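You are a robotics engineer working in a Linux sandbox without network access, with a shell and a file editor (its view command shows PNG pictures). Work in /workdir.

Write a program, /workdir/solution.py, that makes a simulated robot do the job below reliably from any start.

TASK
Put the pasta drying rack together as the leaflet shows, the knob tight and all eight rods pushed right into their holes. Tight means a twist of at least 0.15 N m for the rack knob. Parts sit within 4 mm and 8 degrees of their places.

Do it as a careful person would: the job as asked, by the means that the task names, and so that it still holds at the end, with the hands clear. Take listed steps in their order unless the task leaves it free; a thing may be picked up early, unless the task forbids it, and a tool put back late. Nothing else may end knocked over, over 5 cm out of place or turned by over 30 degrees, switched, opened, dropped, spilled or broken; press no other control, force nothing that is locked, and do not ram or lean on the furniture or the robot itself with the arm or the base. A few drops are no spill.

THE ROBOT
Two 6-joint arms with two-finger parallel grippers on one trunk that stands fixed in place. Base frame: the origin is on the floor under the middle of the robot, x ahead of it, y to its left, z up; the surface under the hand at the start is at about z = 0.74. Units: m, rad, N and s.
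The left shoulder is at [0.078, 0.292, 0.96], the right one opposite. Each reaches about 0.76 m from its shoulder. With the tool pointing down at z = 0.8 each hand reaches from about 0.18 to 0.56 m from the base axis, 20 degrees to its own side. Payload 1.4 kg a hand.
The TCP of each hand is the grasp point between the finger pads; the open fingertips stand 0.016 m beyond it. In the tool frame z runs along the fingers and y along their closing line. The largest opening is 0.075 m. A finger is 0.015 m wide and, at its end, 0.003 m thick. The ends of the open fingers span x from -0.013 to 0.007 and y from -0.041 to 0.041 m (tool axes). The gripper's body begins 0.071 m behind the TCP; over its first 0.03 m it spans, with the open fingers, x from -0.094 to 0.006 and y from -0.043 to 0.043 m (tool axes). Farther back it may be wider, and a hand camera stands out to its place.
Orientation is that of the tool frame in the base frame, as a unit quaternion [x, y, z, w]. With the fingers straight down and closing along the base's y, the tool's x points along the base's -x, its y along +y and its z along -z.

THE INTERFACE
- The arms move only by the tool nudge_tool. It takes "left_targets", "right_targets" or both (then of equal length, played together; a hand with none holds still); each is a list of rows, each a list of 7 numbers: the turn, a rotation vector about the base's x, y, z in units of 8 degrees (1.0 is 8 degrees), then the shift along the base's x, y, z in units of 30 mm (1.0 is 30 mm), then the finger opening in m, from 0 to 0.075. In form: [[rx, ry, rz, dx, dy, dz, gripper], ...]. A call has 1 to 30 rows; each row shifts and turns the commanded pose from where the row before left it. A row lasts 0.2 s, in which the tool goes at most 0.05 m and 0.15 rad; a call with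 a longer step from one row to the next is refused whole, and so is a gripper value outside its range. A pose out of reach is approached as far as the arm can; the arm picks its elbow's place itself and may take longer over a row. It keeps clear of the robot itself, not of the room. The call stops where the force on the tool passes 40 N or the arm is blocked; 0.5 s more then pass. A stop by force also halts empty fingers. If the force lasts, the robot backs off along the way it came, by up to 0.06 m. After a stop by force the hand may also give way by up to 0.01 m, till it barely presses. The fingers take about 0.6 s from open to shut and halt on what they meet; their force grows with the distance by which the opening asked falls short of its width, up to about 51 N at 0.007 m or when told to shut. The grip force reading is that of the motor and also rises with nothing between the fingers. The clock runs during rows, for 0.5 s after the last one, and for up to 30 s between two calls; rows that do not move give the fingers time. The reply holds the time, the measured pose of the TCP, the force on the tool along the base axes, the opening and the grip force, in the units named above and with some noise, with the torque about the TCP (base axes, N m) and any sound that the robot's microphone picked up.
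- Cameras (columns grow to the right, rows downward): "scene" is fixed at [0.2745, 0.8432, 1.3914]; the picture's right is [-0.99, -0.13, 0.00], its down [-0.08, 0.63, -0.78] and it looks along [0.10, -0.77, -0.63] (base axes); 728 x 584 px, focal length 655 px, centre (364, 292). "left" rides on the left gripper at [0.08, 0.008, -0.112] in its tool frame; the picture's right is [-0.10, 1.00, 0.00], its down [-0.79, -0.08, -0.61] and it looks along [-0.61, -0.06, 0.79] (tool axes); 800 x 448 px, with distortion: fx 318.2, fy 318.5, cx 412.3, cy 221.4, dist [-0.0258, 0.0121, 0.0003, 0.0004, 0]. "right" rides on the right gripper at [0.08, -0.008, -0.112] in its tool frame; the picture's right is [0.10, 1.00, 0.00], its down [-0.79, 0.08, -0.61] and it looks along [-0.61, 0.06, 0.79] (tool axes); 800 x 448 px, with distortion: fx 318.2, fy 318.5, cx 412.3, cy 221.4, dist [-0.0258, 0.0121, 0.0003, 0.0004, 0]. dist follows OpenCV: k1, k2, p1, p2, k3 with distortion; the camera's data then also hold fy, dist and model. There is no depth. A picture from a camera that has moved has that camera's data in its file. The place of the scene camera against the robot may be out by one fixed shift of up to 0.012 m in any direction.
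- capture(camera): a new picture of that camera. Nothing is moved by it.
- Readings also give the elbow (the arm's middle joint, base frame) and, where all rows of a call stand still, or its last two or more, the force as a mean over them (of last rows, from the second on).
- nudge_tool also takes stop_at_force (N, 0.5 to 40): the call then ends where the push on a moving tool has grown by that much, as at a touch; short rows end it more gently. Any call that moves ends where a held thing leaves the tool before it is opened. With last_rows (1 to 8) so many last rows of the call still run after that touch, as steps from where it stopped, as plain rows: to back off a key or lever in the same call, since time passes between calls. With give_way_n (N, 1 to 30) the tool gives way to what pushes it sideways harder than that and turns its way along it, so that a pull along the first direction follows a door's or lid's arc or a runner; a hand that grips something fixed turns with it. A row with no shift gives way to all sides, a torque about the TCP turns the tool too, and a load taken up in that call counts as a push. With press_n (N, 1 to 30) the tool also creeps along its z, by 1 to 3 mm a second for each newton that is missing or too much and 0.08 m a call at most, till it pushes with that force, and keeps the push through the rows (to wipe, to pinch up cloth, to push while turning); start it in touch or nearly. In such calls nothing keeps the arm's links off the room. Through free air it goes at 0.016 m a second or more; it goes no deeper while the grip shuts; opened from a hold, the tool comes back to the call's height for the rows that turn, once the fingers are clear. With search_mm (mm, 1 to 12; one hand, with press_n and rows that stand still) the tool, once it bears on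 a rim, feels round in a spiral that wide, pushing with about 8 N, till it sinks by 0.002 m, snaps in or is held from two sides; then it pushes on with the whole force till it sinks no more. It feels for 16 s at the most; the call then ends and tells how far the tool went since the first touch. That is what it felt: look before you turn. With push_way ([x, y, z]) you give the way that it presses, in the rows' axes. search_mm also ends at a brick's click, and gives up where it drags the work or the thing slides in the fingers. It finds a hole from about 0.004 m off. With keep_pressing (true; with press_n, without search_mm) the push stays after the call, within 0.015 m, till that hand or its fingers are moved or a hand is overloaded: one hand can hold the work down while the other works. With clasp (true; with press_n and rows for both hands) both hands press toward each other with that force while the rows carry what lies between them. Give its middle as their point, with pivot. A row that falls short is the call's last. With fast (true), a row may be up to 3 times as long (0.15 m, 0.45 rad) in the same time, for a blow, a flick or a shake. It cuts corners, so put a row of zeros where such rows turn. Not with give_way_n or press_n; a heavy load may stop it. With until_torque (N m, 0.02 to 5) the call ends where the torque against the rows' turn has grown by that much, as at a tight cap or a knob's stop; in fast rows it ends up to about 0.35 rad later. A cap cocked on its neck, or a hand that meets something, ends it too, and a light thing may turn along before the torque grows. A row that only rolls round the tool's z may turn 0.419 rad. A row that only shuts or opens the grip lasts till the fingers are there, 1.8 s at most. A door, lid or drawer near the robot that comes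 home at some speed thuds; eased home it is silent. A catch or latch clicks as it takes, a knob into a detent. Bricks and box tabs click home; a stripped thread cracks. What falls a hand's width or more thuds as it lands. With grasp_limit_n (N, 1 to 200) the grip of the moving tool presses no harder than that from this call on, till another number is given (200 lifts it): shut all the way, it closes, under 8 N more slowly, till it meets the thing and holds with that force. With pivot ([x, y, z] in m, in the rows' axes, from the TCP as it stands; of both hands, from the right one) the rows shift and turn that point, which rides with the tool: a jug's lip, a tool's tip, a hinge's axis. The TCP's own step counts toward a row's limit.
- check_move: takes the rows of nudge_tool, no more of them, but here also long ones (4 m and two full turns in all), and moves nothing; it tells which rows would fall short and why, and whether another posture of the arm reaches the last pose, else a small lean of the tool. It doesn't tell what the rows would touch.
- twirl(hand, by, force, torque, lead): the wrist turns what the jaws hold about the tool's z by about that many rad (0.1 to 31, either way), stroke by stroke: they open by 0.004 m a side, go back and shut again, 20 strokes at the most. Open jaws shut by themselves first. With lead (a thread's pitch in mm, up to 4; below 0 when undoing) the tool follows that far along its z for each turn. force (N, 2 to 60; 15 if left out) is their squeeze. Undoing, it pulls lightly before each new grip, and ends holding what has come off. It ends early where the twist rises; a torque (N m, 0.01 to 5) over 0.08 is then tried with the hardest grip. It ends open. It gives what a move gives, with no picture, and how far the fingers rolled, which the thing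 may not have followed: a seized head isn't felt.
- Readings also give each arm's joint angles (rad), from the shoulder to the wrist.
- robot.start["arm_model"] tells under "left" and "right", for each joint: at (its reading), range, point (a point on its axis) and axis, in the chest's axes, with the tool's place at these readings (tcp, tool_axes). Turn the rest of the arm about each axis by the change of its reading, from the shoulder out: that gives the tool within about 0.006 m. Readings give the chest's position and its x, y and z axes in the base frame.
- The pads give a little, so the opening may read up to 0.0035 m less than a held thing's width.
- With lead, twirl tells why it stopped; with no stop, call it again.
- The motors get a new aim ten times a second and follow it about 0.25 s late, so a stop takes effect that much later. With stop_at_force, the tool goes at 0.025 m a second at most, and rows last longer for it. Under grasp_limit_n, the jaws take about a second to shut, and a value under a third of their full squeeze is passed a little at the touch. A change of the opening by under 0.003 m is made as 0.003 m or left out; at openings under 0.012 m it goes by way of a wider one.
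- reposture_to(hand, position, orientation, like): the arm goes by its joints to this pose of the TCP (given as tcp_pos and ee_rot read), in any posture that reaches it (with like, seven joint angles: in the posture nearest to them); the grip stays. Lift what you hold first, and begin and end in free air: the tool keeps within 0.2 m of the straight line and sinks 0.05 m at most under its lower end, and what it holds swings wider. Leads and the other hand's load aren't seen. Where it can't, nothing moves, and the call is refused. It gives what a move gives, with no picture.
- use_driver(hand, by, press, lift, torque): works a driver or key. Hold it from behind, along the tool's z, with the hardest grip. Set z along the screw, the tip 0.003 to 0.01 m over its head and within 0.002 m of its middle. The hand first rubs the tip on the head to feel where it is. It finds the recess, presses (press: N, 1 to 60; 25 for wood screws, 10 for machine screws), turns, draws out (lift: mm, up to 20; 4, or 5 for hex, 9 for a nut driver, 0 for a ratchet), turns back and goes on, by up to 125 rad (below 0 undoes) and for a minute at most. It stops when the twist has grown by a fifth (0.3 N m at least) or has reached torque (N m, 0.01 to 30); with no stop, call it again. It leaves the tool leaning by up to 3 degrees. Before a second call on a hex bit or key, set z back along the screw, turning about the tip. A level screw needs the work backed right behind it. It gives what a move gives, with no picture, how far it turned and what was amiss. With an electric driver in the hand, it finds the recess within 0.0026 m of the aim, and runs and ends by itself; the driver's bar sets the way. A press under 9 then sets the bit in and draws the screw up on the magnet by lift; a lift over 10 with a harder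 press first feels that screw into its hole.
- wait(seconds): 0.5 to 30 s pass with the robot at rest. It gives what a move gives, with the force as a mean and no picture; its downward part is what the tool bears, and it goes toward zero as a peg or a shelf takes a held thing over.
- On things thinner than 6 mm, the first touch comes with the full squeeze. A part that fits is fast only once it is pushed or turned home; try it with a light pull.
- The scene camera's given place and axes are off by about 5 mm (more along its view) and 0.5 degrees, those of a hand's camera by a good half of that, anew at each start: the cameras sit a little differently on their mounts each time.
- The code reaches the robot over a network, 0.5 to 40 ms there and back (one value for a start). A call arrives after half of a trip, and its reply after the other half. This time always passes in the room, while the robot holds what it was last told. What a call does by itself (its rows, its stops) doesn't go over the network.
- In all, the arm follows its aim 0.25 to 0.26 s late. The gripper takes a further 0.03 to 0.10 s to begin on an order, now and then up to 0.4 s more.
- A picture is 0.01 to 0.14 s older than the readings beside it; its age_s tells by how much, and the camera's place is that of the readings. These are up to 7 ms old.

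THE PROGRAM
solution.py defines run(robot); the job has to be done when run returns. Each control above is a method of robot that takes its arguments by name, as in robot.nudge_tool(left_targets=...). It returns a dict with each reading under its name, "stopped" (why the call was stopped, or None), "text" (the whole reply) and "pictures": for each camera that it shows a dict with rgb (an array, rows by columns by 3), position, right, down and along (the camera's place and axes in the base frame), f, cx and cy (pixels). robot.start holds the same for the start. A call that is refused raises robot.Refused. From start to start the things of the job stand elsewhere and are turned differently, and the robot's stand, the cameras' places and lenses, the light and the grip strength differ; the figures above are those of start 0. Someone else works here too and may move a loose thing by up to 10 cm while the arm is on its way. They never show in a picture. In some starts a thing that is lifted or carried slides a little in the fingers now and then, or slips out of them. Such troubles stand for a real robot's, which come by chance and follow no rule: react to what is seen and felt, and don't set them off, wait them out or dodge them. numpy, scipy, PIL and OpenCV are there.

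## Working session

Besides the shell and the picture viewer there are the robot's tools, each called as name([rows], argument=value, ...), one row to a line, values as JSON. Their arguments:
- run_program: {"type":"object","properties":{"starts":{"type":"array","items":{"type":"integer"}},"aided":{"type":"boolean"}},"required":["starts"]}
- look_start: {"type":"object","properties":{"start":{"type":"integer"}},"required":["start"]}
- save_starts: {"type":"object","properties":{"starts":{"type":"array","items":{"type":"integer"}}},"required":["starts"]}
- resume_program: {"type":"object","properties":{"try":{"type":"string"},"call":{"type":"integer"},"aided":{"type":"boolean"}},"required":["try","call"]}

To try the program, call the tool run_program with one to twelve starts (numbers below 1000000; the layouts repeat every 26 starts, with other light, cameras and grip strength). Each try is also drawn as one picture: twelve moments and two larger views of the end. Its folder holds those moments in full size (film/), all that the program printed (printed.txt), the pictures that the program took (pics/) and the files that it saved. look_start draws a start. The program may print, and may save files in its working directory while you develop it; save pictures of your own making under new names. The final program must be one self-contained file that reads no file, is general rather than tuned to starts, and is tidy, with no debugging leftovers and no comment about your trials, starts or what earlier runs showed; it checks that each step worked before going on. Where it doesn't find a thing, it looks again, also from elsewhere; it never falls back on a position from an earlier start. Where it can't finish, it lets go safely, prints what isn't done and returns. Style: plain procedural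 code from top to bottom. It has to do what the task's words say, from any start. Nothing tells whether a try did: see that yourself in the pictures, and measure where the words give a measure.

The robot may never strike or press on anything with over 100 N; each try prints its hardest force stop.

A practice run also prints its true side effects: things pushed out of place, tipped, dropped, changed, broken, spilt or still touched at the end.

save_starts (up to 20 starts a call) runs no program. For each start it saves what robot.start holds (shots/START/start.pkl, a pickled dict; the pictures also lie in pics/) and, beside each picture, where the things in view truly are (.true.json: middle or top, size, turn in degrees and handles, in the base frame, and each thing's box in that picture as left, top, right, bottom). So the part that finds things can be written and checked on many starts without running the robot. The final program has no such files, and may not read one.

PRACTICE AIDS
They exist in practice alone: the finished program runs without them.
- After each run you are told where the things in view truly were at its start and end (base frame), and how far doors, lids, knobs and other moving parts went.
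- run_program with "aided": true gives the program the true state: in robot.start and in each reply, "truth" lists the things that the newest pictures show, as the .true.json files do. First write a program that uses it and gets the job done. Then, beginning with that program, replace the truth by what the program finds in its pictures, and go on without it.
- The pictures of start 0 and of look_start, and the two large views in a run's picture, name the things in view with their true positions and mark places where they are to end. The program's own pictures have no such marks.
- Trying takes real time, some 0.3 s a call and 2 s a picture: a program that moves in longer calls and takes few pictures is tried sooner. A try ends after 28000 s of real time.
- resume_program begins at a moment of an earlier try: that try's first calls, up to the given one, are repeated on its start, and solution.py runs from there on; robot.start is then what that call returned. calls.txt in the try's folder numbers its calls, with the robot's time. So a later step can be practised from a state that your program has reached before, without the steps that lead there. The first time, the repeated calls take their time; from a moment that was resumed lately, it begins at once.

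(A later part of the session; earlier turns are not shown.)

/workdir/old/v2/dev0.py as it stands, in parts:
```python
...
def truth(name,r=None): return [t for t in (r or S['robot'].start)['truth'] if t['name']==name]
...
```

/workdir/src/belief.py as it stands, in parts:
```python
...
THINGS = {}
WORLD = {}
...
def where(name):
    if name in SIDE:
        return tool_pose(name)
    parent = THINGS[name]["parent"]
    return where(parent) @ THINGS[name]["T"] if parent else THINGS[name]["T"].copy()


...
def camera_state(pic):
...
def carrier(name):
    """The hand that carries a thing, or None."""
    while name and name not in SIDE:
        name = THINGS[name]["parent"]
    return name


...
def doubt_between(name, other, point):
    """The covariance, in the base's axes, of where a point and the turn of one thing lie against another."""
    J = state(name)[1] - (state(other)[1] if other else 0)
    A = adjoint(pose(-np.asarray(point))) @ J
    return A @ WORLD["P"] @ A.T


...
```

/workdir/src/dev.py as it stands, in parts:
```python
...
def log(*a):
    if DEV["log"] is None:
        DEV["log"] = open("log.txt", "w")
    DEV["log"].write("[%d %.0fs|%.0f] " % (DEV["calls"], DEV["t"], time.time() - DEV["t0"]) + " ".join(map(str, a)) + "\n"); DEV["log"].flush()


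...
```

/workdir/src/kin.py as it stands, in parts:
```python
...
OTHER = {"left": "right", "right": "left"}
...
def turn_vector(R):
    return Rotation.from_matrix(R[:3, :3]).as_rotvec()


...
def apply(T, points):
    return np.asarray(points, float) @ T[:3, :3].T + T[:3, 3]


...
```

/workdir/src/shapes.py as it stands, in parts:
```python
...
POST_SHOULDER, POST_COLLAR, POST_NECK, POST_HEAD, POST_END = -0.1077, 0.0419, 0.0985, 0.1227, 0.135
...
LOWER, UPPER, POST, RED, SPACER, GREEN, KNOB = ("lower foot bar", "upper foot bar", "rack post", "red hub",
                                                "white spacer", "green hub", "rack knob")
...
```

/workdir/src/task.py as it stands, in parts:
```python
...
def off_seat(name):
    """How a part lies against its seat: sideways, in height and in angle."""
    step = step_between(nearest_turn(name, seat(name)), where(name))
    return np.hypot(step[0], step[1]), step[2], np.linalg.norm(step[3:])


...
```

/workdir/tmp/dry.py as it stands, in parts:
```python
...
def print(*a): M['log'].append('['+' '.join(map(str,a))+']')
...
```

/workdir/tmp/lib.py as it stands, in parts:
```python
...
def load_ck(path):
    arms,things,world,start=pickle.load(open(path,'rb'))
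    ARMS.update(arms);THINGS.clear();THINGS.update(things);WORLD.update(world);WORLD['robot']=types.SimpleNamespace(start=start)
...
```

```bash
cd /workdir && cat src/looking.py src/vision.py; cat tmp/lib.py; head -c 900 runs/045_start6/truth.jsonl
```

```text
# ---------------------------------------------------------------- looking

OVERVIEWS = [(0.30, 0.23, 1.0, -8, 4), (0.40, 0.24, 0.98, -45, 12), (0.36, 0.30, 0.96, 22, 6), (0.44, 0.14, 0.99, -25, 22),
             (0.29, 0.15, 0.95, -55, -4), (0.33, 0.40, 0.96, -15, -2)]
AGREES, ABSENT = 0.62, 0.35


def picture(camera):
    return develop(WORLD["robot"].capture(camera=camera)["pictures"][camera], camera)


def overview_pose(hand, index):
    x, y, z, heading, lean = OVERVIEWS[index]
    return pose([x, y * SIDE[hand], z], tool_axes(np.radians(heading) * SIDE[hand], np.radians(lean)))


def search_missing(pic, fallen=False):
    """Enters the parts that are not known and that this picture shows."""
    before = known()
    if len(WORLD["rests"]) < 2:
        search_rests(pic)
    search(pic, [name for name in missing() if name not in RODS], fallen)
    for rod in [name for name in missing() if name in RODS and len(WORLD["rests"]) == 2]:
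        search(pic, [rod], fallen, 0.8)
    if len(known()) > len(before):
        measure(pic, [name for name in known() if name not in before])


def tell_bars_apart(pic, evidence):
    """From straight above the two bars look alike; slanting views show which has its notch upward.

    Adds this picture's to the evidence that they are named rightly, and swaps them where it falls below zero."""
    if LOWER in THINGS and UPPER in THINGS:
        places, poses = {name: THINGS.pop(name) for name in (LOWER, UPPER)}, {}
        for name, other in ((LOWER, UPPER), (UPPER, LOWER)):
            scores = [try_place(pic, bar, places[name]["T"], [0.002, 0.002, 0.001, 0.005, 0.005, 0.01])[0] for bar in (name, other)]
            evidence += (scores[0] - scores[1]) * (max(scores) > 0.7)
            poses[other] = places[name]["T"]
        THINGS.update(places)
        if evidence < 0:
            for name, T in poses.items():
                enter(name, T)
    return abs(evidence)


def survey():
    """Finds the table, the leaflet and all parts, and learns how the arms and cameras truly stand."""
    pic = develop(WORLD["robot"].start["pictures"]["scene"], "scene")
    leaflets, edges, evidence = [find_leaflet(pic)], [find_table_edge(pic)], 0.0
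    WORLD["leaflet"] = leaflets[0][1]
    search_missing(pic)
    for index in range(len(OVERVIEWS)):
        for hand in SIDE:
            if index > 2:
                travel(OTHER[hand], overview_pose(OTHER[hand], 0))
            travel(hand, overview_pose(hand, index))
            pic = picture(hand)
            aim_camera(pic, known())
            if sum(score > 0.75 for score in measure(pic, known()).values()) >= 2:
                search_missing(pic)
                evidence = tell_bars_apart(pic, evidence)
        pic = picture("scene")
        measure(pic, known())
        search_missing(pic)
        if index < 2:
            leaflets.append(find_leaflet(pic))
            edges.append(find_table_edge(pic))
            WORLD["leaflet"] = max(leaflets, key=lambda found: found[0])[1]
        if index >= 1 and not missing():
            break
    if missing():
        raise Setback("not found: %s" % ", ".join(missing()))
    for rest, rods in zip(WORLD["rests"], (RODS[:4], RODS[4:])):
        rest[:2, 3] = np.mean([where(rod)[:2, 3] for rod in rods], 0)
    places = np.array([where(name)[:3, 3] for name in known()])
    WORLD["table"] = min(max(edges)[1], places[:, 0].min()), places[:, 1].min() - 0.06, places[:, 1].max() + 0.06


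def compare(pic, names, others=3):
    """Measures the named things in a picture, with a few near them that steady the camera's pose; returns how well they agree."""
    eye = camera_state(pic)[0][:3, 3]
    rest = sorted(view_of(pic, [name for name in known() if name not in names]), key=lambda name: np.linalg.norm(where(name)[:3, 3] - eye))
    scores = measure(pic, list(names) + rest[:others], AGREES)
    return [scores.get(name, 0.0) for name in names]


def look(camera, names):
    return compare(picture(camera), names)


def viewing_pose(hand, point, heading, lean, distance, angle):
    """The tool's pose from which its camera sees a point at a distance, so many degrees off the fingers' direction."""
    R = tool_axes(heading, np.radians(lean))
    sight = np.array([-np.sin(np.radians(angle)), 0, np.cos(np.radians(angle))])
    return pose(point - R @ (ARMS[hand]["mount"][:3, 3] + distance * sight), R)


def seen_from(hand, q, names, point):
    """How much of the named things' edges near a point the hand's camera would see from these joint angles."""
    now, ARMS[hand]["q"] = ARMS[hand]["q"], readings_for(hand, q)
    views = view_of(dict(WORLD["robot"].start["pictures"][hand], camera=hand), names)
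    ARMS[hand]["q"] = now
    return [views[name]["weight"] @ np.exp(-np.linalg.norm(apply(where(name), views[name]["X"]) - point, axis=1) / 0.08)
            if name in views else 0.0 for name in names]


def watch(hand, names, point, coming=()):
    """Takes a hand to where its camera has a good view of the named things near a point, across the other camera's view.

    The other arm may yet go to the joint angles in coming."""
    tilts = (25, 40, 55) if point[2] < TABLE + 0.1 else (55, 70)
    views = list(product((0, 25, -25, 50, -50, 75, -75), tilts, (0.2, 0.24, 0.3, 0.38)))
    poses = np.array([viewing_pose(hand, point, bearing(hand, point) + np.radians(swing), lean, distance, 17) for swing, lean, distance in views])
    Q, room = joints_for(hand, poses)
    gap = gaps(hand, Q, OPEN, obstacles(carried(hand)), load_balls(hand), [true_joints(OTHER[hand]), *coming])
    other_sight = unit(camera_state({"camera": OTHER[hand]})[0][:3, 3] - point)
    options = []
    for i in np.flatnonzero((room > 0.08) & (gap > 0.02)):
        repeat = abs(unit(apply(poses[i], ARMS[hand]["mount"][:3, 3]) - point) @ other_sight)
        options.append((4 * views[i][2] + 1.5 * repeat + 0.25 * np.abs(Q[i] - ARMS[hand]["q"]).max(), i))
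    if not options:
        raise Setback("the %s hand finds no place to look from" % hand)
    best = min((cost - np.log(np.add(seen_from(hand, Q[i], names, point), 1)).sum(), i) for cost, i in sorted(options)[:25])[1]
    ARMS[hand]["opening"] = ARMS[hand]["opening"] if carried(hand) else OPEN
    travel(hand, poses[best])


# ---------------------------------------------------------------- pictures

def project(pic, X):
    """Pixels of points given in the camera's frame."""
    k1, k2, p1, p2, k3 = pic.get("dist", np.zeros(5))
    z = np.maximum(X[..., 2], 0.01)
    x, y = X[..., 0] / z, X[..., 1] / z
    r2 = np.minimum(x * x + y * y, 4.0)
    k = 1 + r2 * (k1 + r2 * (k2 + r2 * k3))
    return np.stack([pic["cx"] + pic["f"] * (x * k + 2 * p1 * x * y + p2 * (r2 + 2 * x * x)),
                     pic["cy"] + pic.get("fy", pic["f"]) * (y * k + p1 * (r2 + 2 * y * y) + 2 * p2 * x * y)], -1)


def stated_pose(pic):
    u, _, v = np.linalg.svd(np.array([pic["right"], pic["down"], pic["along"]]).T)
    return pose(pic["position"], u @ v)


def in_frame(pic, P, uv, border=5):
    h, w = pic["rgb"].shape[:2]
    return (P[..., 2] > 0.03) & (uv[..., 0] > border) & (uv[..., 0] < w - 1 - border) & (uv[..., 1] > border) & (uv[..., 1] < h - 1 - border)


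def lookup(image, uv):
    return cv2.remap(image, uv.astype(np.float32), None, cv2.INTER_LINEAR, borderMode=cv2.BORDER_REPLICATE)


def ramp(x, zero, one):
    return np.clip((x - zero) / (one - zero), 0, 1)


def tints(rgb):
    """Per pixel: red against blue, green against both, and lightness, all as logarithms."""
    L = np.log(cv2.GaussianBlur(rgb.astype(np.float32), (0, 0), 0.8) + 4)
    return np.dstack([L[..., 0] - L[..., 2], L[..., 1] - (L[..., 0] + L[..., 2]) / 2, L.mean(2)])


def colour_maps(tint):
    """How much each pixel looks like each material, from its tint relative to the table's.

    The loose maps also take in what lies in shade, in glare or in the light thrown back by a coloured neighbour."""
    u, v, light = tint[..., 0], tint[..., 1], tint[..., 2]
    warm = ramp(u, 0.25, 0.45) * ramp(v, -0.22, -0.12) * ramp(v, 0.3, 0.2)
    pale = ramp(u, 0.04, 0.12) * ramp(u, 0.48, 0.38) * ramp(np.abs(v), 0.12, 0.06)
    maps = {"red": ramp(v, -0.15, -0.3) * ramp(u, 0.4, 0.6),
            "green": ramp(v, 0.18, 0.35) * ramp(u, 0.5, 0.3),
            "wood": warm * ramp(v, -0.01, 0.035) * ramp(light, -1.1, -0.6),
            "brown": warm * ramp(v, 0.06, 0.02) * ramp(light, 0.2, -0.2),
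            "white": pale * ramp(light, -0.5, -0.2),
            "table": ramp(np.abs(u), 0.14, 0.07) * ramp(np.abs(v), 0.1, 0.05) * ramp(np.abs(light), 0.9, 0.6),
            "loose red": ramp(v, -0.07, -0.18) * ramp(u, 0.25, 0.45),
            "loose green": ramp(v, 0.08, 0.18) * ramp(u, 0.45, 0.28),
            "loose wood": warm * ramp(v, -0.01, 0.035) * ramp(light, -2.3, -1.7),
            "loose brown": ramp(u, 0.2, 0.4) * ramp(v, -0.16, -0.08) * ramp(v, 0.22, 0.14) * ramp(light, 0.15, -0.25),
            "loose white": pale * ramp(light, -0.7, -0.3)}
    return {name: m.astype(np.float32) for name, m in maps.items()}


def outline(shape, eye):
    """The edge samples that face an eye in the shape's frame: point, tangent, way out, and whether on the silhouette."""
    E = shape["edges"]
    sight = eye - E[:, :3]
    sight /= np.linalg.norm(sight, axis=1, keepdims=True)
    facing = np.column_stack([(sight * E[:, 6:9]).sum(1), (sight * E[:, 9:12]).sum(1)])
    keep = facing.max(1) > 0.12
    X, tangent, out, rim = E[keep, :3], E[keep, 3:6], (E[:, 6:9] + E[:, 9:12])[keep], facing[keep].min(1) < 0.06
    r, z, nr, nz = shape["lathe"].T
    c = (r + nz / nr * (z - eye[2])) / (np.hypot(eye[0], eye[1]) + 1e-9)
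    ok = np.abs(c) < 0.95
    for s in (-1, 1) if ok.any() else ():
        a = np.arctan2(eye[1], eye[0]) + s * np.arccos(c[ok])
        P = np.column_stack([r[ok] * np.cos(a), r[ok] * np.sin(a), z[ok]])
        normal = np.column_stack([nr[ok] * np.cos(a), nr[ok] * np.sin(a), nz[ok]])
        along = np.cross(normal, eye - P)
        X, out, rim = np.vstack([X, P]), np.vstack([out, normal]), np.concatenate([rim, np.ones(len(P), bool)])
        tangent = np.vstack([tangent, along / np.linalg.norm(along, axis=1, keepdims=True)])
    return X, tangent, out, rim


def behind_solids(P, solids, grow):
    """Which points are hidden by convex bodies, all in the camera's frame."""
    slope = solids[:, :, :3] @ P.T
    t = (grow - solids[:, :, 3:]) / np.where(np.abs(slope) < 1e-9, 1e-9, slope)
    enter = np.where(slope <= -1e-9, t, 0).max(1)
    leave = np.where(slope > -1e-9, t, 1).min(1)
    return (np.maximum(enter, 0) < np.minimum(leave, 1)).any(0)


def behind_balls(P, balls):
    reach = np.linalg.norm(P, axis=1) + 1e-9
    along = balls[:, :3] @ P.T / reach
    aside = (balls[:, :3] ** 2).sum(1)[:, None] - along ** 2
    return ((aside < balls[:, 3:] ** 2) & (along > 0.01) & (along < reach)).any(0)


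def edge_samples(pic, shape, T, solids, balls):
    """The visible edge samples of a shape whose pose in the camera's frame is T."""
    X, tangent, out, rim = outline(shape, inv(T)[:3, 3])
    P = apply(T, X)
    uv = project(pic, P)
    along = project(pic, P + 1e-3 * tangent @ T[:3, :3].T) - uv
    size = np.linalg.norm(along, axis=1) + 1e-9
    keep = in_frame(pic, P, uv) & (size * P[:, 2] > 2e-4 * pic["f"])
    keep[keep] = ~behind_solids(P[keep], shape["solids"] @ inv(T), -2e-4)
    keep[keep] = ~(behind_solids(P[keep], solids, 0.001) | behind_balls(P[keep], balls))
    normal = np.column_stack([along[:, 1], -along[:, 0]]) / size[:, None]
    outward = ((project(pic, P + 1e-3 * out @ T[:3, :3].T) - uv) * normal).sum(1)
    normal[outward < 0] *= -1
    return {"X": X[keep], "uv": uv[keep], "normal": normal[keep], "rim": rim[keep], "weight": np.minimum(1, 0.7 * size[keep])}


def find_edges(pic, colour, S, reach):
    """Adds to each sample the four likeliest edges along its normal: their offsets and merits."""
    count = len(S["uv"])
    k = np.arange(-reach - 4, reach + 4.1, 0.5)
    along = np.column_stack([-S["normal"][:, 1], S["normal"][:, 0]])
    at = S["uv"][:, None, None] + k[:, None] * S["normal"][:, None, None] + np.arange(-2, 3)[:, None, None] * along[:, None, None]
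    at = at.reshape(count * 5, len(k), 2).astype(np.float32)
    profile = cv2.remap(pic["smooth"], at, None, cv2.INTER_CUBIC, borderMode=cv2.BORDER_REPLICATE).reshape(count, 5, -1, 3).mean(1)
    likeness = lookup(pic["maps"]["loose " + colour], at).reshape(count, 5, -1).mean(1)
    slope = np.pad(np.linalg.norm(profile[:, 2:] - profile[:, :-2], axis=2), ((0, 0), (1, 1)))
    mid, before, after = slope[:, 8:-8], slope[:, 7:-9], slope[:, 9:-7]
    inside, outside = np.maximum(likeness[:, 3:-13], likeness[:, 5:-11]), likeness[:, 14:-2]
    as_rim = (0.05 + 0.95 * inside) * (1 - 0.5 * outside)
    as_crease = 0.05 + 0.55 * np.minimum(1, 2 * np.minimum(inside, outside) + 0.5 * np.maximum(inside, outside))
    merit = ((mid > before) & (mid >= after)) * mid ** 2 / (mid ** 2 + 25) * np.where(S["rim"][:, None], as_rim, as_crease)
    offset = k[8:-8] + 0.25 * (after - before) / np.maximum(2 * mid - before - after, 1e-6) + 0.15 * S["rim"][:, None]
    best = np.argsort(-merit, 1)[:, :4]
    S["offset"], S["merit"] = np.take_along_axis(offset, best, 1), np.take_along_axis(merit, best, 1)


def edge_rows(pic, S, T):
    """How far each sample lies along its normal under the pose T, and how that changes with a twist of the shape."""
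    P = apply(T, S["X"])
    uv = project(pic, P)
    g = np.column_stack([((project(pic, P + 1e-5 * T[:3, i]) - uv) * S["normal"]).sum(1) for i in range(3)]) / 1e-5
    return ((uv - S["uv"]) * S["normal"]).sum(1), np.hstack([g, np.cross(S["X"], g)])


def match_edges(S, now, spread):
    """For each sample, the way to its edge and the trust in that."""
    gap = S["offset"] - now[:, None]
    w = S["merit"] * np.exp(-0.5 * (gap / np.reshape(spread, (-1, 1))) ** 2)
    total = w.sum(1)
    return (w * gap).sum(1) / np.maximum(total, 1e-9), np.minimum(total, 1) * total / (total + 0.05)
import pickle,json,time,sys,types
for f in ('head','kin','shapes','vision','belief','finding','motion','looking','handling'): exec(compile(open(f'/workdir/src/{f}.py').read(),f,'exec'))
np.set_printoptions(precision=3,suppress=True,linewidth=200)
def true_pose(t):
    y=np.radians(t['yaw'])
    if t['name']=='rack post': R=rz(y)@rx(-np.pi/2)
    elif t['name']=='drying rod': R=rz(y)@ry(np.pi/2)
    else: R=rz(y)
    return pose(t['centre'],R)
def draw(pic,Ss,sc=1):
    im=cv2.resize(pic['rgb'],None,fx=sc,fy=sc,interpolation=cv2.INTER_CUBIC)
    for S in Ss:
        for i,(u,v) in enumerate(S['uv']):
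            cv2.circle(im,(int(round(((u+.5)*sc-.5)*4)),int(round(((v+.5)*sc-.5)*4))),3,(0,255,255),-1,cv2.LINE_AA,2)
    return im
def save(f,im): cv2.imwrite('/workdir/tmp/'+f,im[...,::-1])
def load_truth(s):
    st=pickle.load(open(f'/workdir/shots/{s}/start.pkl','rb'));begin(types.SimpleNamespace(start=st))
    TR={}
    for c in('scene','left','right'):
        for t in json.load(open(f'/workdir/shots/{s}/pics/000_{c}.true.json'))['things']: TR[(t['name'],tuple(t['centre']))]=t
    for t in TR.values():
        if t['name'] in SHAPES: enter(t['name'],true_pose(t))
    for side in (1,-1):
        rods=[t for t in TR.values() if t['name']=='drying rod' and t['centre'][1]*side>0]
        assert len(rods)==4
        rest=pose([*np.mean([t['centre'] for t in rods],0)[:2],TABLE],rz(np.radians(rods[0]['yaw'])))
        for rod,o in zip(RODS[4*len(WORLD['rests']):],ROD_ROW): enter(rod,rest@pose([0,o,ROD_ON_REST],ry(np.pi/2)))
        WORLD['rests'].append(rest)
    return st,TR
def load_ck(path):
    arms,things,world,start=pickle.load(open(path,'rb'))
    ARMS.update(arms);THINGS.clear();THINGS.update(things);WORLD.update(world);WORLD['robot']=types.SimpleNamespace(start=start)
def load_pic(f):
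    p=json.load(open(f+'.json')); p['rgb']=cv2.imread(f+'.png')[...,::-1].copy()
    return develop(p,f.split('_')[-1])
def free_fit(p,camera,C0=None,doubt=(.006,.02)):
    """true camera pose for a picture with things fixed"""
    saved=snapshot(); P=WORLD['P']; 
    if C0 is not None:
        M=inv(ARMS[camera]['mount'])@inv(tool_pose(camera))@C0
        e=ARMS[camera]['errors'].copy(); e[MOUNT]=np.concatenate([M[:3,3],turn_vector(M)]); ARMS[camera]['errors']=e
    pic=develop(p,camera); i=np.arange(SIZE)[SLOT[camera]][MOUNT]
    for k in range(2):
        WORLD['P']=np.zeros((SIZE,SIZE)); WORLD['P'][i,i]=np.array([doubt[0]]*3+[doubt[1]]*3)**2
        sc,_=fit_picture(pic,[n for n in THINGS if n in SHAPES and n not in RODS])
    C=camera_state(pic)[0]; restore(saved); WORLD['P']=P
    return C,sc
def pic_of(run,call):
    import glob
    caps=[int(l.split()[0]) for l in open('/workdir/runs/%s/calls.txt'%run) if l.strip().endswith('capture')]
    files=[f for f in sorted(glob.glob('/workdir/runs/%s/pics/*.png'%run),key=lambda f:int(f.split('/')[-1].split('_')[0])) if '/000_' not in f]
    return load_pic(files[caps.index(call)-len(caps)][:-4])
[2, [{"name": "lower foot bar", "centre": [0.552, 0.181, 0.754], "size": [0.24, 0.04, 0.028], "yaw": 9.0, "tilt": 0, "foot_top_z": [0.74, 0.768]}, {"name": "upper foot bar", "centre": [0.394, -0.008, 0.754], "size": [0.24, 0.04, 0.028], "yaw": 81.0, "tilt": 0, "foot_top_z": [0.74, 0.768]}, {"name": "rack post", "centre": [0.447, 0.251, 0.753], "size": [0.026, 0.026, 0.27], "yaw": -90.0, "tilt": 90, "foot_top_z": [0.74, 0.766]}, {"name": "red hub", "centre": [0.672, -0.251, 0.752], "size": [0.059, 0.059, 0.024], "yaw": 58.0, "tilt": 0, "foot_top_z": [0.74, 0.764]}, {"name": "white spacer", "centre": [0.268, -0.198, 0.757], "size":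 [0.028, 0.028, 0.034], "yaw": 85.0, "tilt": 0, "foot_top_z": [0.74, 0.774]}, {"name": "green hub", "centre": [0.653, 0.059, 0.752], "size": [0.059, 0.059, 0.024], "yaw": 59.0, "tilt": 0, "foot_top_z": [0.74, 0.764]}, {"name": "drying rod", "centre": [0.469, 0.35
```

```bash
cd /workdir && cat > tmp/p1.py <<'E'
exec(open('/workdir/tmp/lib.py').read()); exec(open('/workdir/src/task.py').read())
import glob,os
for run in sys.argv[1:]:
    tr={c:t for c,t in map(json.loads,open(f'/workdir/runs/{run}/truth.jsonl'))}
    n=0
    for f in sorted(glob.glob(f'/workdir/runs/{run}/ck/*_m.pkl'),key=lambda f:int(os.path.basename(f).split('_')[0])):
        c=int(os.path.basename(f).split('_')[0]); load_ck(f)
        if POST in THINGS and carrier(POST) and UPPER in WORLD['rack'] and off_seat(POST)[0]<0.01 and c in tr:
            t={x['name']:x for x in tr[c]}
            if POST in t and UPPER in t:
                d=np.array(t[POST]['centre'])-t[UPPER]['centre']; b=(where(POST)-where(UPPER))[:3,3]
                tip=apply(where(POST),[0,0,-POST_END])-where(UPPER)[:3,3]
                h=carrier(POST); eye=camera_state({'camera':OTHER[h]})[0][:3,3]-where(UPPER)[:3,3]
                n+=1
                if n in(2,4,6,10,20,30,45): print(run,c,h,'true',(d*1e3).round(0),'tilt',t[POST]['tilt'],'bel',(b*1e3).round(1),'tip',(tip*1e3).round(1),'eye',eye.round(2),'G',THINGS[POST]['T'][:3,3].round(3),np.degrees(turn_vector(THINGS[POST]['T'])).round(0), 'sd',(1e3*np.sqrt(np.diag(doubt_between(POST,UPPER,where(UPPER)[:3,3]+[0,0,.014]))[:3])).round(1))
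E
OMP_NUM_THREADS=1 python3 tmp/p1.py 045_start{6,4,5,9,39,10,13,15,20,8,21,19}
```

```text
045_start6 85 left true [ -3.   3. 166.] tilt 1 bel [ -1.4   2.1 163.2] tip [-2.9  2.7 28.2] eye [-0.1  -0.22  0.09] G [0.003 0.001 0.005] [   0. -100.    0.] sd [2.9 2.9 1.6]
045_start6 88 left true [ -2.   1. 150.] tilt 1 bel [ -1.6   0.5 150.3] tip [-2.1  1.1 15.3] eye [-0.1  -0.21  0.09] G [0.004 0.    0.005] [   0. -100.   -0.] sd [1.3 1.5 0.8]
045_start6 91 left true [ -1.   1. 151.] tilt 0 bel [ -0.2  -0.2 152.4] tip [-0.  -0.3 17.4] eye [-0.1  -0.21  0.09] G [0.003 0.    0.006] [   0. -100.   -0.] sd [1.2 1.4 0.7]
045_start6 98 left true [ -3.   1. 154.] tilt 1 bel [ -0.1  -1.5 154.2] tip [ 1.7 -2.3 19.2] eye [-0.1  -0.21  0.09] G [0.003 0.    0.006] [   0. -100.   -0.] sd [2.3 2.4 0.7]
045_start6 121 left true [  1.   2. 149.] tilt 1 bel [ -0.5   0.  150.1] tip [-0.9  0.6 15.1] eye [-0.1  -0.21  0.09] G [0.003 0.    0.006] [   0. -100.   -0.] sd [2.3 2.4 0.6]
045_start6 143 left true [  2.   1. 154.] tilt 1 bel [  0.3  -0.5 154.3] tip [ 0.9 -0.2 19.3] eye [-0.1  -0.21  0.09] G [0.003 0.    0.006] [   0. -100.   -0.] sd [1.2 1.3 0.6]
045_start6 176 left true [ -3.   2. 153.] tilt 0 bel [ -3.9   1.2 153.2] tip [-3.7  1.  18.2] eye [-0.1  -0.21  0.09] G [ 0.003 -0.     0.006] [   0. -100.   -0.] sd [1.4 1.5 1.1]
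045_start4 127 left true [ -1.  -2. 168.] tilt 0 bel [ -2.4  -0.2 165.5] tip [-3.9  0.3 30.5] eye [-0.1  -0.21  0.09] G [0.004 0.001 0.007] [   0. -100.   -0.] sd [3.4 3.1 2. ]
045_start4 130 left true [ -1.   1. 150.] tilt 1 bel [ -1.3   0.5 150.7] tip [-2.4  1.  15.7] eye [-0.1  -0.21  0.09] G [ 0.003 -0.     0.009] [   1. -100.   -1.] sd [1.2 1.5 0.8]
045_start4 135 left true [  0.   2. 152.] tilt 1 bel [ -0.5   1.2 152.2] tip [-0.8 -0.2 17.2] eye [-0.1  -0.21  0.09] G [ 0.003 -0.     0.009] [   1. -100.   -1.] sd [1.2 1.3 0.6]
045_start4 144 left true [ -1.   3. 153.] tilt 0 bel [  0.8   0.  153.7] tip [ 1.4 -0.5 18.7] eye [-0.11 -0.21  0.09] G [ 0.003 -0.     0.01 ] [   1. -100.   -1.] sd [2.3 2.4 0.7]
045_start4 171 left true [ -1.   2. 150.] tilt 1 bel [ -1.5   1.  150.5] tip [-0.3 -0.3 15.5] eye [-0.11 -0.2   0.09] G [ 0.003 -0.     0.01 ] [   1. -100.   -1.] sd [1.1 1.2 0.6]
045_start4 197 left true [  0.   2. 152.] tilt 0 bel [ -1.3   0.7 153.1] tip [-1.   0.9 18.1] eye [-0.11 -0.2   0.09] G [ 0.003 -0.     0.009] [   0. -100.   -1.] sd [1.1 1.2 0.6]
045_start4 230 left true [  0.   3. 151.] tilt 0 bel [ -0.9   0.6 151.2] tip [-1.3  1.4 16.2] eye [-0.11 -0.21  0.09] G [ 0.003 -0.     0.009] [   0. -100.   -0.] sd [1.4 1.4 1.1]
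045_start5 137 left true [  0.   3. 167.] tilt 0 bel [ -0.2   2.7 163. ] tip [-2.3  4.1 28. ] eye [-0.1  -0.21  0.09] G [ 0.003 -0.001  0.008] [   0. -100.    0.] sd [3.2 3.  1.8]
045_start5 140 left true [  0.   0. 151.] tilt 0 bel [ -0.7   0.2 151.3] tip [-1.3  0.7 16.3] eye [-0.1  -0.21  0.09] G [ 0.002 -0.     0.007] [   1. -100.   -0.] sd [1.2 1.5 0.8]
045_start5 145 left true [ -1.   0. 152.] tilt 1 bel [ -0.9  -0.6 152.2] tip [-0.3 -0.3 17.2] eye [-0.1  -0.21  0.09] G [ 0.003 -0.     0.007] [   1. -100.   -0.] sd [1.1 1.3 0.7]
045_start5 157 left true [ -2.   1. 155.] tilt 1 bel [ -0.3  -1.2 155.4] tip [ 1.6 -1.9 20.4] eye [-0.1  -0.21  0.09] G [ 0.003 -0.     0.007] [   1. -100.   -0.] sd [2.3 2.4 0.7]
045_start5 182 left true [ -2.   3. 153.] tilt 1 bel [ -2.4   0.6 153.8] tip [-0.6  0.6 18.9] eye [-0.1  -0.21  0.09] G [ 0.002 -0.     0.008] [   1. -100.   -0.] sd [1.1 1.3 0.6]
045_start5 208 left true [  0.   0. 155.] tilt 0 bel [  0.2  -1.6 155.9] tip [-0.1 -2.1 20.9] eye [-0.1  -0.21  0.09] G [ 0.002 -0.     0.008] [   0. -100.   -0.] sd [1.2 1.3 0.6]
045_start5 244 left true [  1.   2. 167.] tilt 1 bel [  0.5   0.4 167. ] tip [ 1.2  0.6 32. ] eye [-0.1  -0.21  0.09] G [ 0.002 -0.     0.007] [   0. -100.   -0.] sd [1.5 1.5 1.1]
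045_start9 97 left true [ -3.   3. 165.] tilt 1 bel [ -3.5   3.3 163.5] tip [-4.9  3.4 28.5] eye [-0.11 -0.23  0.18] G [-0.014  0.     0.003] [  -0. -100.   -0.] sd [2.7 2.9 1.5]
045_start9 100 left true [ -1.   0. 151.] tilt 1 bel [ -0.9  -0.1 152. ] tip [-1.8  0.8 17. ] eye [-0.11 -0.23  0.18] G [-0.015  0.     0.002] [   0. -100.   -1.] sd [1.1 1.3 1.2]
045_start9 105 left true [  0.   0. 153.] tilt 1 bel [  0.1  -0.6 152.3] tip [-0.8  0.7 17.3] eye [-0.11 -0.23  0.18] G [-0.015  0.     0.003] [   0. -100.   -1.] sd [1.1 1.2 1.1]
045_start9 112 left true [  1.   0. 155.] tilt 1 bel [  2.   -0.9 155.2] tip [ 3.5 -1.7 20.2] eye [-0.11 -0.23  0.18] G [-0.015  0.     0.002] [   0. -100.   -1.] sd [2.3 2.3 1.2]
045_start9 132 left true [ -1.   4. 152.] tilt 0 bel [  0.8   0.4 153.2] tip [ 1.5  0.2 18.2] eye [-0.12 -0.23  0.18] G [-0.015  0.     0.002] [   0. -100.   -1.] sd [2.3 2.3 1.1]
045_start9 154 left true [  1.   1. 153.] tilt 0 bel [  0.3   0.2 152.9] tip [-0.   0.4 17.9] eye [-0.12 -0.22  0.18] G [-0.016  0.     0.002] [   0. -100.   -1.] sd [1.1 1.2 1.1]
045_start9 183 left true [  0.   2. 151.] tilt 1 bel [ -1.2   0.1 151.5] tip [-2.1  1.1 16.5] eye [-0.11 -0.2   0.09] G [-0.016  0.     0.002] [   0. -100.   -1.] sd [1.3 1.3 1.1]
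045_start39 128 left true [ -2.   1. 165.] tilt 1 bel [ -0.8   1.4 161.9] tip [-2.5  3.2 26.9] eye [-0.11 -0.21  0.09] G [ 0.008 -0.001  0.011] [  -0. -100.   -1.] sd [2.6 2.7 1. ]
045_start39 131 left true [ -1.   0. 152.] tilt 1 bel [ -1.1   1.2 151.7] tip [-1.7  2.4 16.7] eye [-0.11 -0.21  0.09] G [ 0.008 -0.001  0.01 ] [   0. -100.   -1.] sd [1.2 1.4 0.7]
045_start39 134 left true [  0.   0. 151.] tilt 0 bel [ -0.2  -0.  151.6] tip [ 0.2  0.3 16.6] eye [-0.11 -0.21  0.09] G [ 0.008 -0.001  0.01 ] [   0. -100.   -1.] sd [1.2 1.3 0.6]
045_start39 143 left true [  0.   0. 156.] tilt 0 bel [  0.5  -0.4 155.4] tip [ 0.1 -0.7 20.4] eye [-0.11 -0.21  0.09] G [ 0.008 -0.001  0.01 ] [   0. -100.   -1.] sd [1.2 1.3 0.6]
045_start39 167 left true [  0.   1. 154.] tilt 0 bel [  0.4  -1.3 154. ] tip [ 1.2 -1.6 19. ] eye [-0.12 -0.2   0.09] G [ 0.008 -0.001  0.01 ] [   0. -100.   -1.] sd [2.3 2.4 0.6]
045_start39 190 left true [ -1.   1. 151.] tilt 0 bel [ -0.5   0.3 151. ] tip [ 0.1 -0.2 16. ] eye [-0.12 -0.2   0.09] G [ 0.008 -0.001  0.01 ] [   0. -100.   -1.] sd [2.3 2.4 0.6]
045_start39 219 left true [ -1.   1. 151.] tilt 0 bel [ -2.7   0.4 150.9] tip [-2.3  0.  15.9] eye [-0.12 -0.2   0.09] G [ 0.008 -0.001  0.01 ] [   0. -100.   -1.] sd [1.4 1.4 1.1]
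045_start10 122 left true [  1.   2. 166.] tilt 1 bel [  1.    4.  162.7] tip [-1.1  5.7 27.7] eye [-0.1  -0.21  0.09] G [ 0.004 -0.     0.007] [  -0. -100.   -0.] sd [2.7 2.8 1.3]
045_start10 125 left true [ -1.   0. 151.] tilt 1 bel [ -0.2   0.2 151.2] tip [-1.7  1.4 16.2] eye [-0.1  -0.21  0.09] G [ 0.004 -0.     0.009] [   0. -100.   -1.] sd [1.2 1.4 0.7]
045_start10 130 left true [  0.  -1. 152.] tilt 0 bel [ -0.2  -0.4 152.3] tip [ 0.4 -0.6 17.3] eye [-0.1  -0.21  0.09] G [ 0.004 -0.     0.008] [   0. -100.   -1.] sd [1.1 1.3 0.6]
045_start10 142 left true [ -4.   1. 153.] tilt 0 bel [ -0.9  -1.4 153.6] tip [-0.4 -1.5 18.6] eye [-0.1  -0.21  0.09] G [ 0.004 -0.     0.009] [   0. -100.   -0.] sd [2.3 2.4 0.6]
045_start10 165 left true [  0.   1. 154.] tilt 0 bel [  0.1  -0.3 154.7] tip [ 0.6 -0.6 19.7] eye [-0.11 -0.2   0.09] G [ 0.004 -0.     0.009] [   0. -100.   -0.] sd [1.2 1.3 0.6]
045_start10 190 left true [ -2.   3. 151.] tilt 0 bel [ -0.7   0.6 151.1] tip [-0.5  0.5 16.1] eye [-0.11 -0.2   0.09] G [ 0.004 -0.     0.009] [   0. -100.   -0.] sd [2.3 2.4 0.6]
045_start10 218 left true [  0.   1. 151.] tilt 0 bel [ -0.9  -0.2 152.1] tip [-0.8  0.2 17.1] eye [-0.11 -0.2   0.09] G [ 0.004 -0.     0.009] [  -0. -100.   -0.] sd [1.4 1.4 1.1]
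045_start13 109 left true [  2.   0. 166.] tilt 1 bel [  1.5   1.6 163.7] tip [-0.5  2.6 28.8] eye [-0.11 -0.2   0.09] G [-0.013 -0.     0.004] [  -0. -100.    0.] sd [2.7 2.8 1.3]
045_start13 112 left true [  0.   0. 151.] tilt 1 bel [ -0.1   0.4 151.5] tip [-0.7  1.2 16.5] eye [-0.11 -0.2   0.09] G [-0.014 -0.     0.005] [   0. -100.   -0.] sd [1.1 1.3 0.8]
045_start13 117 left true [  0.   0. 151.] tilt 0 bel [ -0.1  -0.3 151.4] tip [ 0.2 -0.1 16.4] eye [-0.11 -0.2   0.09] G [-0.014 -0.     0.005] [   0. -100.   -0.] sd [1.1 1.2 0.7]
045_start15 138 left true [  3.  -1. 165.] tilt 1 bel [  0.4   2.1 163.7] tip [-0.9  3.2 28.7] eye [-0.11 -0.23  0.18] G [-0.014 -0.     0.003] [  -0. -105.    0.] sd [2.7 2.8 1.8]
045_start15 141 left true [  0.   1. 149.] tilt 1 bel [ -0.5   0.4 150.4] tip [-1.8  1.6 15.5] eye [-0.11 -0.23  0.18] G [-0.016 -0.001  0.006] [   1. -106.   -0.] sd [1.1 1.3 1.2]
045_start15 146 left true [  1.   1. 150.] tilt 0 bel [  0.1  -0.2 150.8] tip [-0.4  0.3 15.8] eye [-0.11 -0.23  0.18] G [-0.016 -0.001  0.006] [   1. -105.   -0.] sd [1.1 1.2 1.1]
045_start15 155 left true [ -2.   1. 149.] tilt 0 bel [ -2.3   0.7 150.1] tip [-1.4  0.4 15.1] eye [-0.11 -0.23  0.18] G [-0.016 -0.001  0.006] [   1. -105.   -1.] sd [1.1 1.2 1.1]
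045_start20 104 left true [  1.   0. 167.] tilt 0 bel [  0.2   0.8 164.2] tip [-1.   1.4 29.2] eye [-0.1  -0.22  0.18] G [-0.014 -0.     0.005] [   0. -100.   -0.] sd [2.7 2.8 1.3]
045_start20 107 left true [ -1.   2. 151.] tilt 1 bel [ -1.    1.3 150.5] tip [-1.9  1.9 15.5] eye [-0.1  -0.22  0.18] G [-0.015 -0.     0.007] [   0. -100.   -0.] sd [1.1 1.3 0.9]
045_start20 111 left true [ -1.   0. 152.] tilt 0 bel [ -0.3   0.4 152. ] tip [-0.1 -0.  17. ] eye [-0.1  -0.22  0.18] G [-0.015 -0.     0.007] [   1. -100.   -0.] sd [1.1 1.2 0.7]
045_start20 133 left true [  0.   0. 166.] tilt 0 bel [ -0.2   0.9 166. ] tip [-0.1  1.3 31. ] eye [-0.22 -0.4   0.33] G [0.003 0.001 0.009] [   0. -105.   -0.] sd [5.1 5.1 1.8]
045_start20 153 left true [ -1.   1. 152.] tilt 0 bel [ -1.9   0.3 151.8] tip [-2.   0.1 16.8] eye [-0.1  -0.2   0.09] G [ 0.003 -0.     0.009] [   1. -105.   -0.] sd [1.4 1.4 1.1]
045_start8 125 left true [  0.   0. 164.] tilt 1 bel [ -0.6   1.  162.9] tip [-2.1  2.  27.9] eye [-0.1  -0.23  0.18] G [-0.031 -0.001 -0.002] [  -0. -105.    0.] sd [2.6 2.7 1.8]
045_start8 128 left true [  0.   1. 150.] tilt 0 bel [ -0.1   1.  150.3] tip [-0.6  1.5 15.3] eye [-0.1  -0.23  0.18] G [-0.033 -0.001 -0.001] [   0. -105.   -0.] sd [1.  1.2 1.2]
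045_start8 131 left true [  0.   0. 151.] tilt 0 bel [ -0.2   0.6 151.2] tip [-0.  -0.1 16.2] eye [-0.1  -0.23  0.18] G [-0.032 -0.001 -0.001] [   0. -105.   -0.] sd [1.  1.1 1.1]
045_start21 115 left true [  0.   0. 164.] tilt 1 bel [ -1.2   1.9 163.6] tip [-2.7  3.2 28.6] eye [-0.11 -0.24  0.18] G [-0.03  -0.    -0.001] [  -0. -105.    0.] sd [2.6 2.7 1.9]
045_start21 118 left true [  0.   0. 151.] tilt 0 bel [ -0.3   0.3 151.6] tip [-0.3  0.6 16.6] eye [-0.11 -0.24  0.18] G [-0.03  -0.001  0.   ] [   0. -105.   -0.] sd [1.1 1.2 1.2]
045_start21 123 left true [  0.   0. 151.] tilt 0 bel [  0.    0.3 151. ] tip [-0.8  0.2 16. ] eye [-0.11 -0.24  0.18] G [-0.03  -0.001  0.001] [   0. -104.   -0.] sd [1.  1.1 1.1]
045_start19 114 left true [  3.   3. 166.] tilt 0 bel [  2.3   3.3 165. ] tip [ 1.4  4.7 30.1] eye [-0.11 -0.23  0.18] G [-0.031  0.     0.001] [  -0. -104.    0.] sd [2.6 2.7 1.9]
045_start19 117 left true [ -1.   1. 150.] tilt 1 bel [ -1.2   0.5 151.1] tip [-2.2  1.6 16.1] eye [-0.11 -0.23  0.18] G [-0.033  0.     0.001] [   0. -105.   -0.] sd [1.  1.2 0.8]
045_start19 122 left true [  0.   0. 152.] tilt 0 bel [  0.1  -0.2 152.8] tip [ 0.6 -0.9 17.9] eye [-0.11 -0.23  0.18] G [-0.033  0.     0.001] [   1. -105.   -1.] sd [1.  1.1 0.7]
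045_start19 130 left true [ -1.   3. 152.] tilt 0 bel [  0.2   0.1 152.8] tip [ 0.5  0.2 17.8] eye [-0.11 -0.23  0.18] G [-0.033  0.     0.001] [   1. -104.   -1.] sd [2.2 2.3 0.7]
045_start19 157 left true [ -2.   2. 149.] tilt 1 bel [ -2.4   0.8 149.7] tip [-1.2  0.1 14.7] eye [-0.11 -0.23  0.18] G [-0.033  0.     0.   ] [   1. -104.   -1.] sd [0.9 1.  0.7]
```

```bash
cd /workdir && cat > tmp/att.py <<'E'
import sys,re,glob
for f in sys.argv[1:]:
    out=[];cur=None
    for l in open(f+'/log.txt'):
        m=re.match(r'\[(\d+) (\d+)s\|\d+\] (.*)',l)
        if not m: continue
        c,t,s=int(m[1]),int(m[2]),m[3]
        if s.startswith(('FIT_ON','PUSH_PAIR','TIGHTEN','TURN_RACK','INSPECT')): cur=(s[:4]+s[6:9] if s[0]=='F' else s[:5],c,t)
        elif s.startswith(('STEP','END')) and cur: out.append('%s:%d'%(cur[0].replace('FIT_ ',''),c-cur[1])); cur=None
    print(f.split('/')[-1],' '.join(out))
E
python3 tmp/att.py runs/045_* runs/03[0-9]_* runs/04[0-3]_*
```

```text
045_start10 UP:34 PO:85 PO:87 PO:78 PO:64 PO:42 RE:28 SP:26 GR:19 KN:13 TIGHT:90 TURN_:11 PUSH_:25 TURN_:12 PUSH_:29 TURN_:10 PUSH_:25 TURN_:10 PUSH_:25 INSPE:11
045_start13 UP:14 PO:20 RE:23 SP:21 GR:15 KN:26 TIGHT:90 TURN_:11 PUSH_:25 TURN_:10 PUSH_:28 TURN_:9 PUSH_:23 TURN_:10 PUSH_:25 INSPE:7
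045_start15 UP:25 PO:36 RE:22 SP:30 GR:28 KN:13 TIGHT:89 TURN_:10 PUSH_:25 TURN_:11 PUSH_:25 TURN_:10 PUSH_:26 TURN_:11 PUSH_:29 INSPE:10
045_start19 UP:14 PO:74 RE:19
045_start20 UP:27 PO:21 PO:51 RE:24 SP:30 GR:15 KN:13 TIGHT:90 TURN_:10 PUSH_:25 TURN_:10 PUSH_:25 TURN_:12 PUSH_:25 TURN_:10 PUSH_:25 INSPE:7
045_start21 UP:44 PO:28 RE:23 SP:28 GR:20 KN:23 TIGHT:90 TURN_:11 PUSH_:24 TURN_:10 PUSH_:23 TURN_:10 PUSH_:25 TURN_:12 PUSH_:25 INSPE:7
045_start39 UP:27 PO:76 PO:79 PO:85 PO:69 PO:87
045_start4 UP:40 PO:97 PO:80 PO:71 PO:67 PO:66
045_start5 UP:28 PO:104 PO:67 PO:72 PO:72 PO:68
045_start6 UP:14 PO:68 PO:87 PO:80 PO:54 PO:62
045_start8 UP:14 PO:18 RE:27 SP:22 GR:22 KN:18 TIGHT:88 TURN_:12 PUSH_:25 TURN_:10 PUSH_:25 TURN_:10 PUSH_:25 TURN_:10 PUSH_:25 INSPE:7
045_start9 UP:14 PO:80 PO:70 PO:67 PO:59 PO:64
030_start0 
031_start0 
032_start0 
033_start0 
034_start15 
034_start7 
035_start0 UP:16 PO:36 PO:27 RE:24 SP:23 GR:35 GR:22 KN:7 KN:8 KN:8 KN:8 KN:8
035_start1 UP:15 PO:3 PO:21 RE:36 SP:19 GR:21 KN:7 KN:8 KN:8 KN:8 KN:8
035_start2 UP:19 PO:21 RE:20 SP:32 SP:24 GR:27 GR:19 GR:18 KN:7 KN:8 KN:8
035_start3 UP:3 UP:16 PO:17 RE:32 SP:30 SP:26 GR:17 KN:7 KN:8 KN:8 KN:8 KN:8
036_start3 
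037_start3 
038_start3 
039_start0 KN:16 TIGHT:64
040_start0 KN:18 TIGHT:178 TIGHT:198
041_start0 KN:18 TIGHT:84 TURN_:10 PUSH_:24 TURN_:12 PUSH_:25 PUSH_:22 PUSH_:20
042_start3 KN:13 TIGHT:86 TURN_:11 PUSH_:22 TURN_:12 TURN_:10 PUSH_:24 PUSH_:22
043_start3 
```

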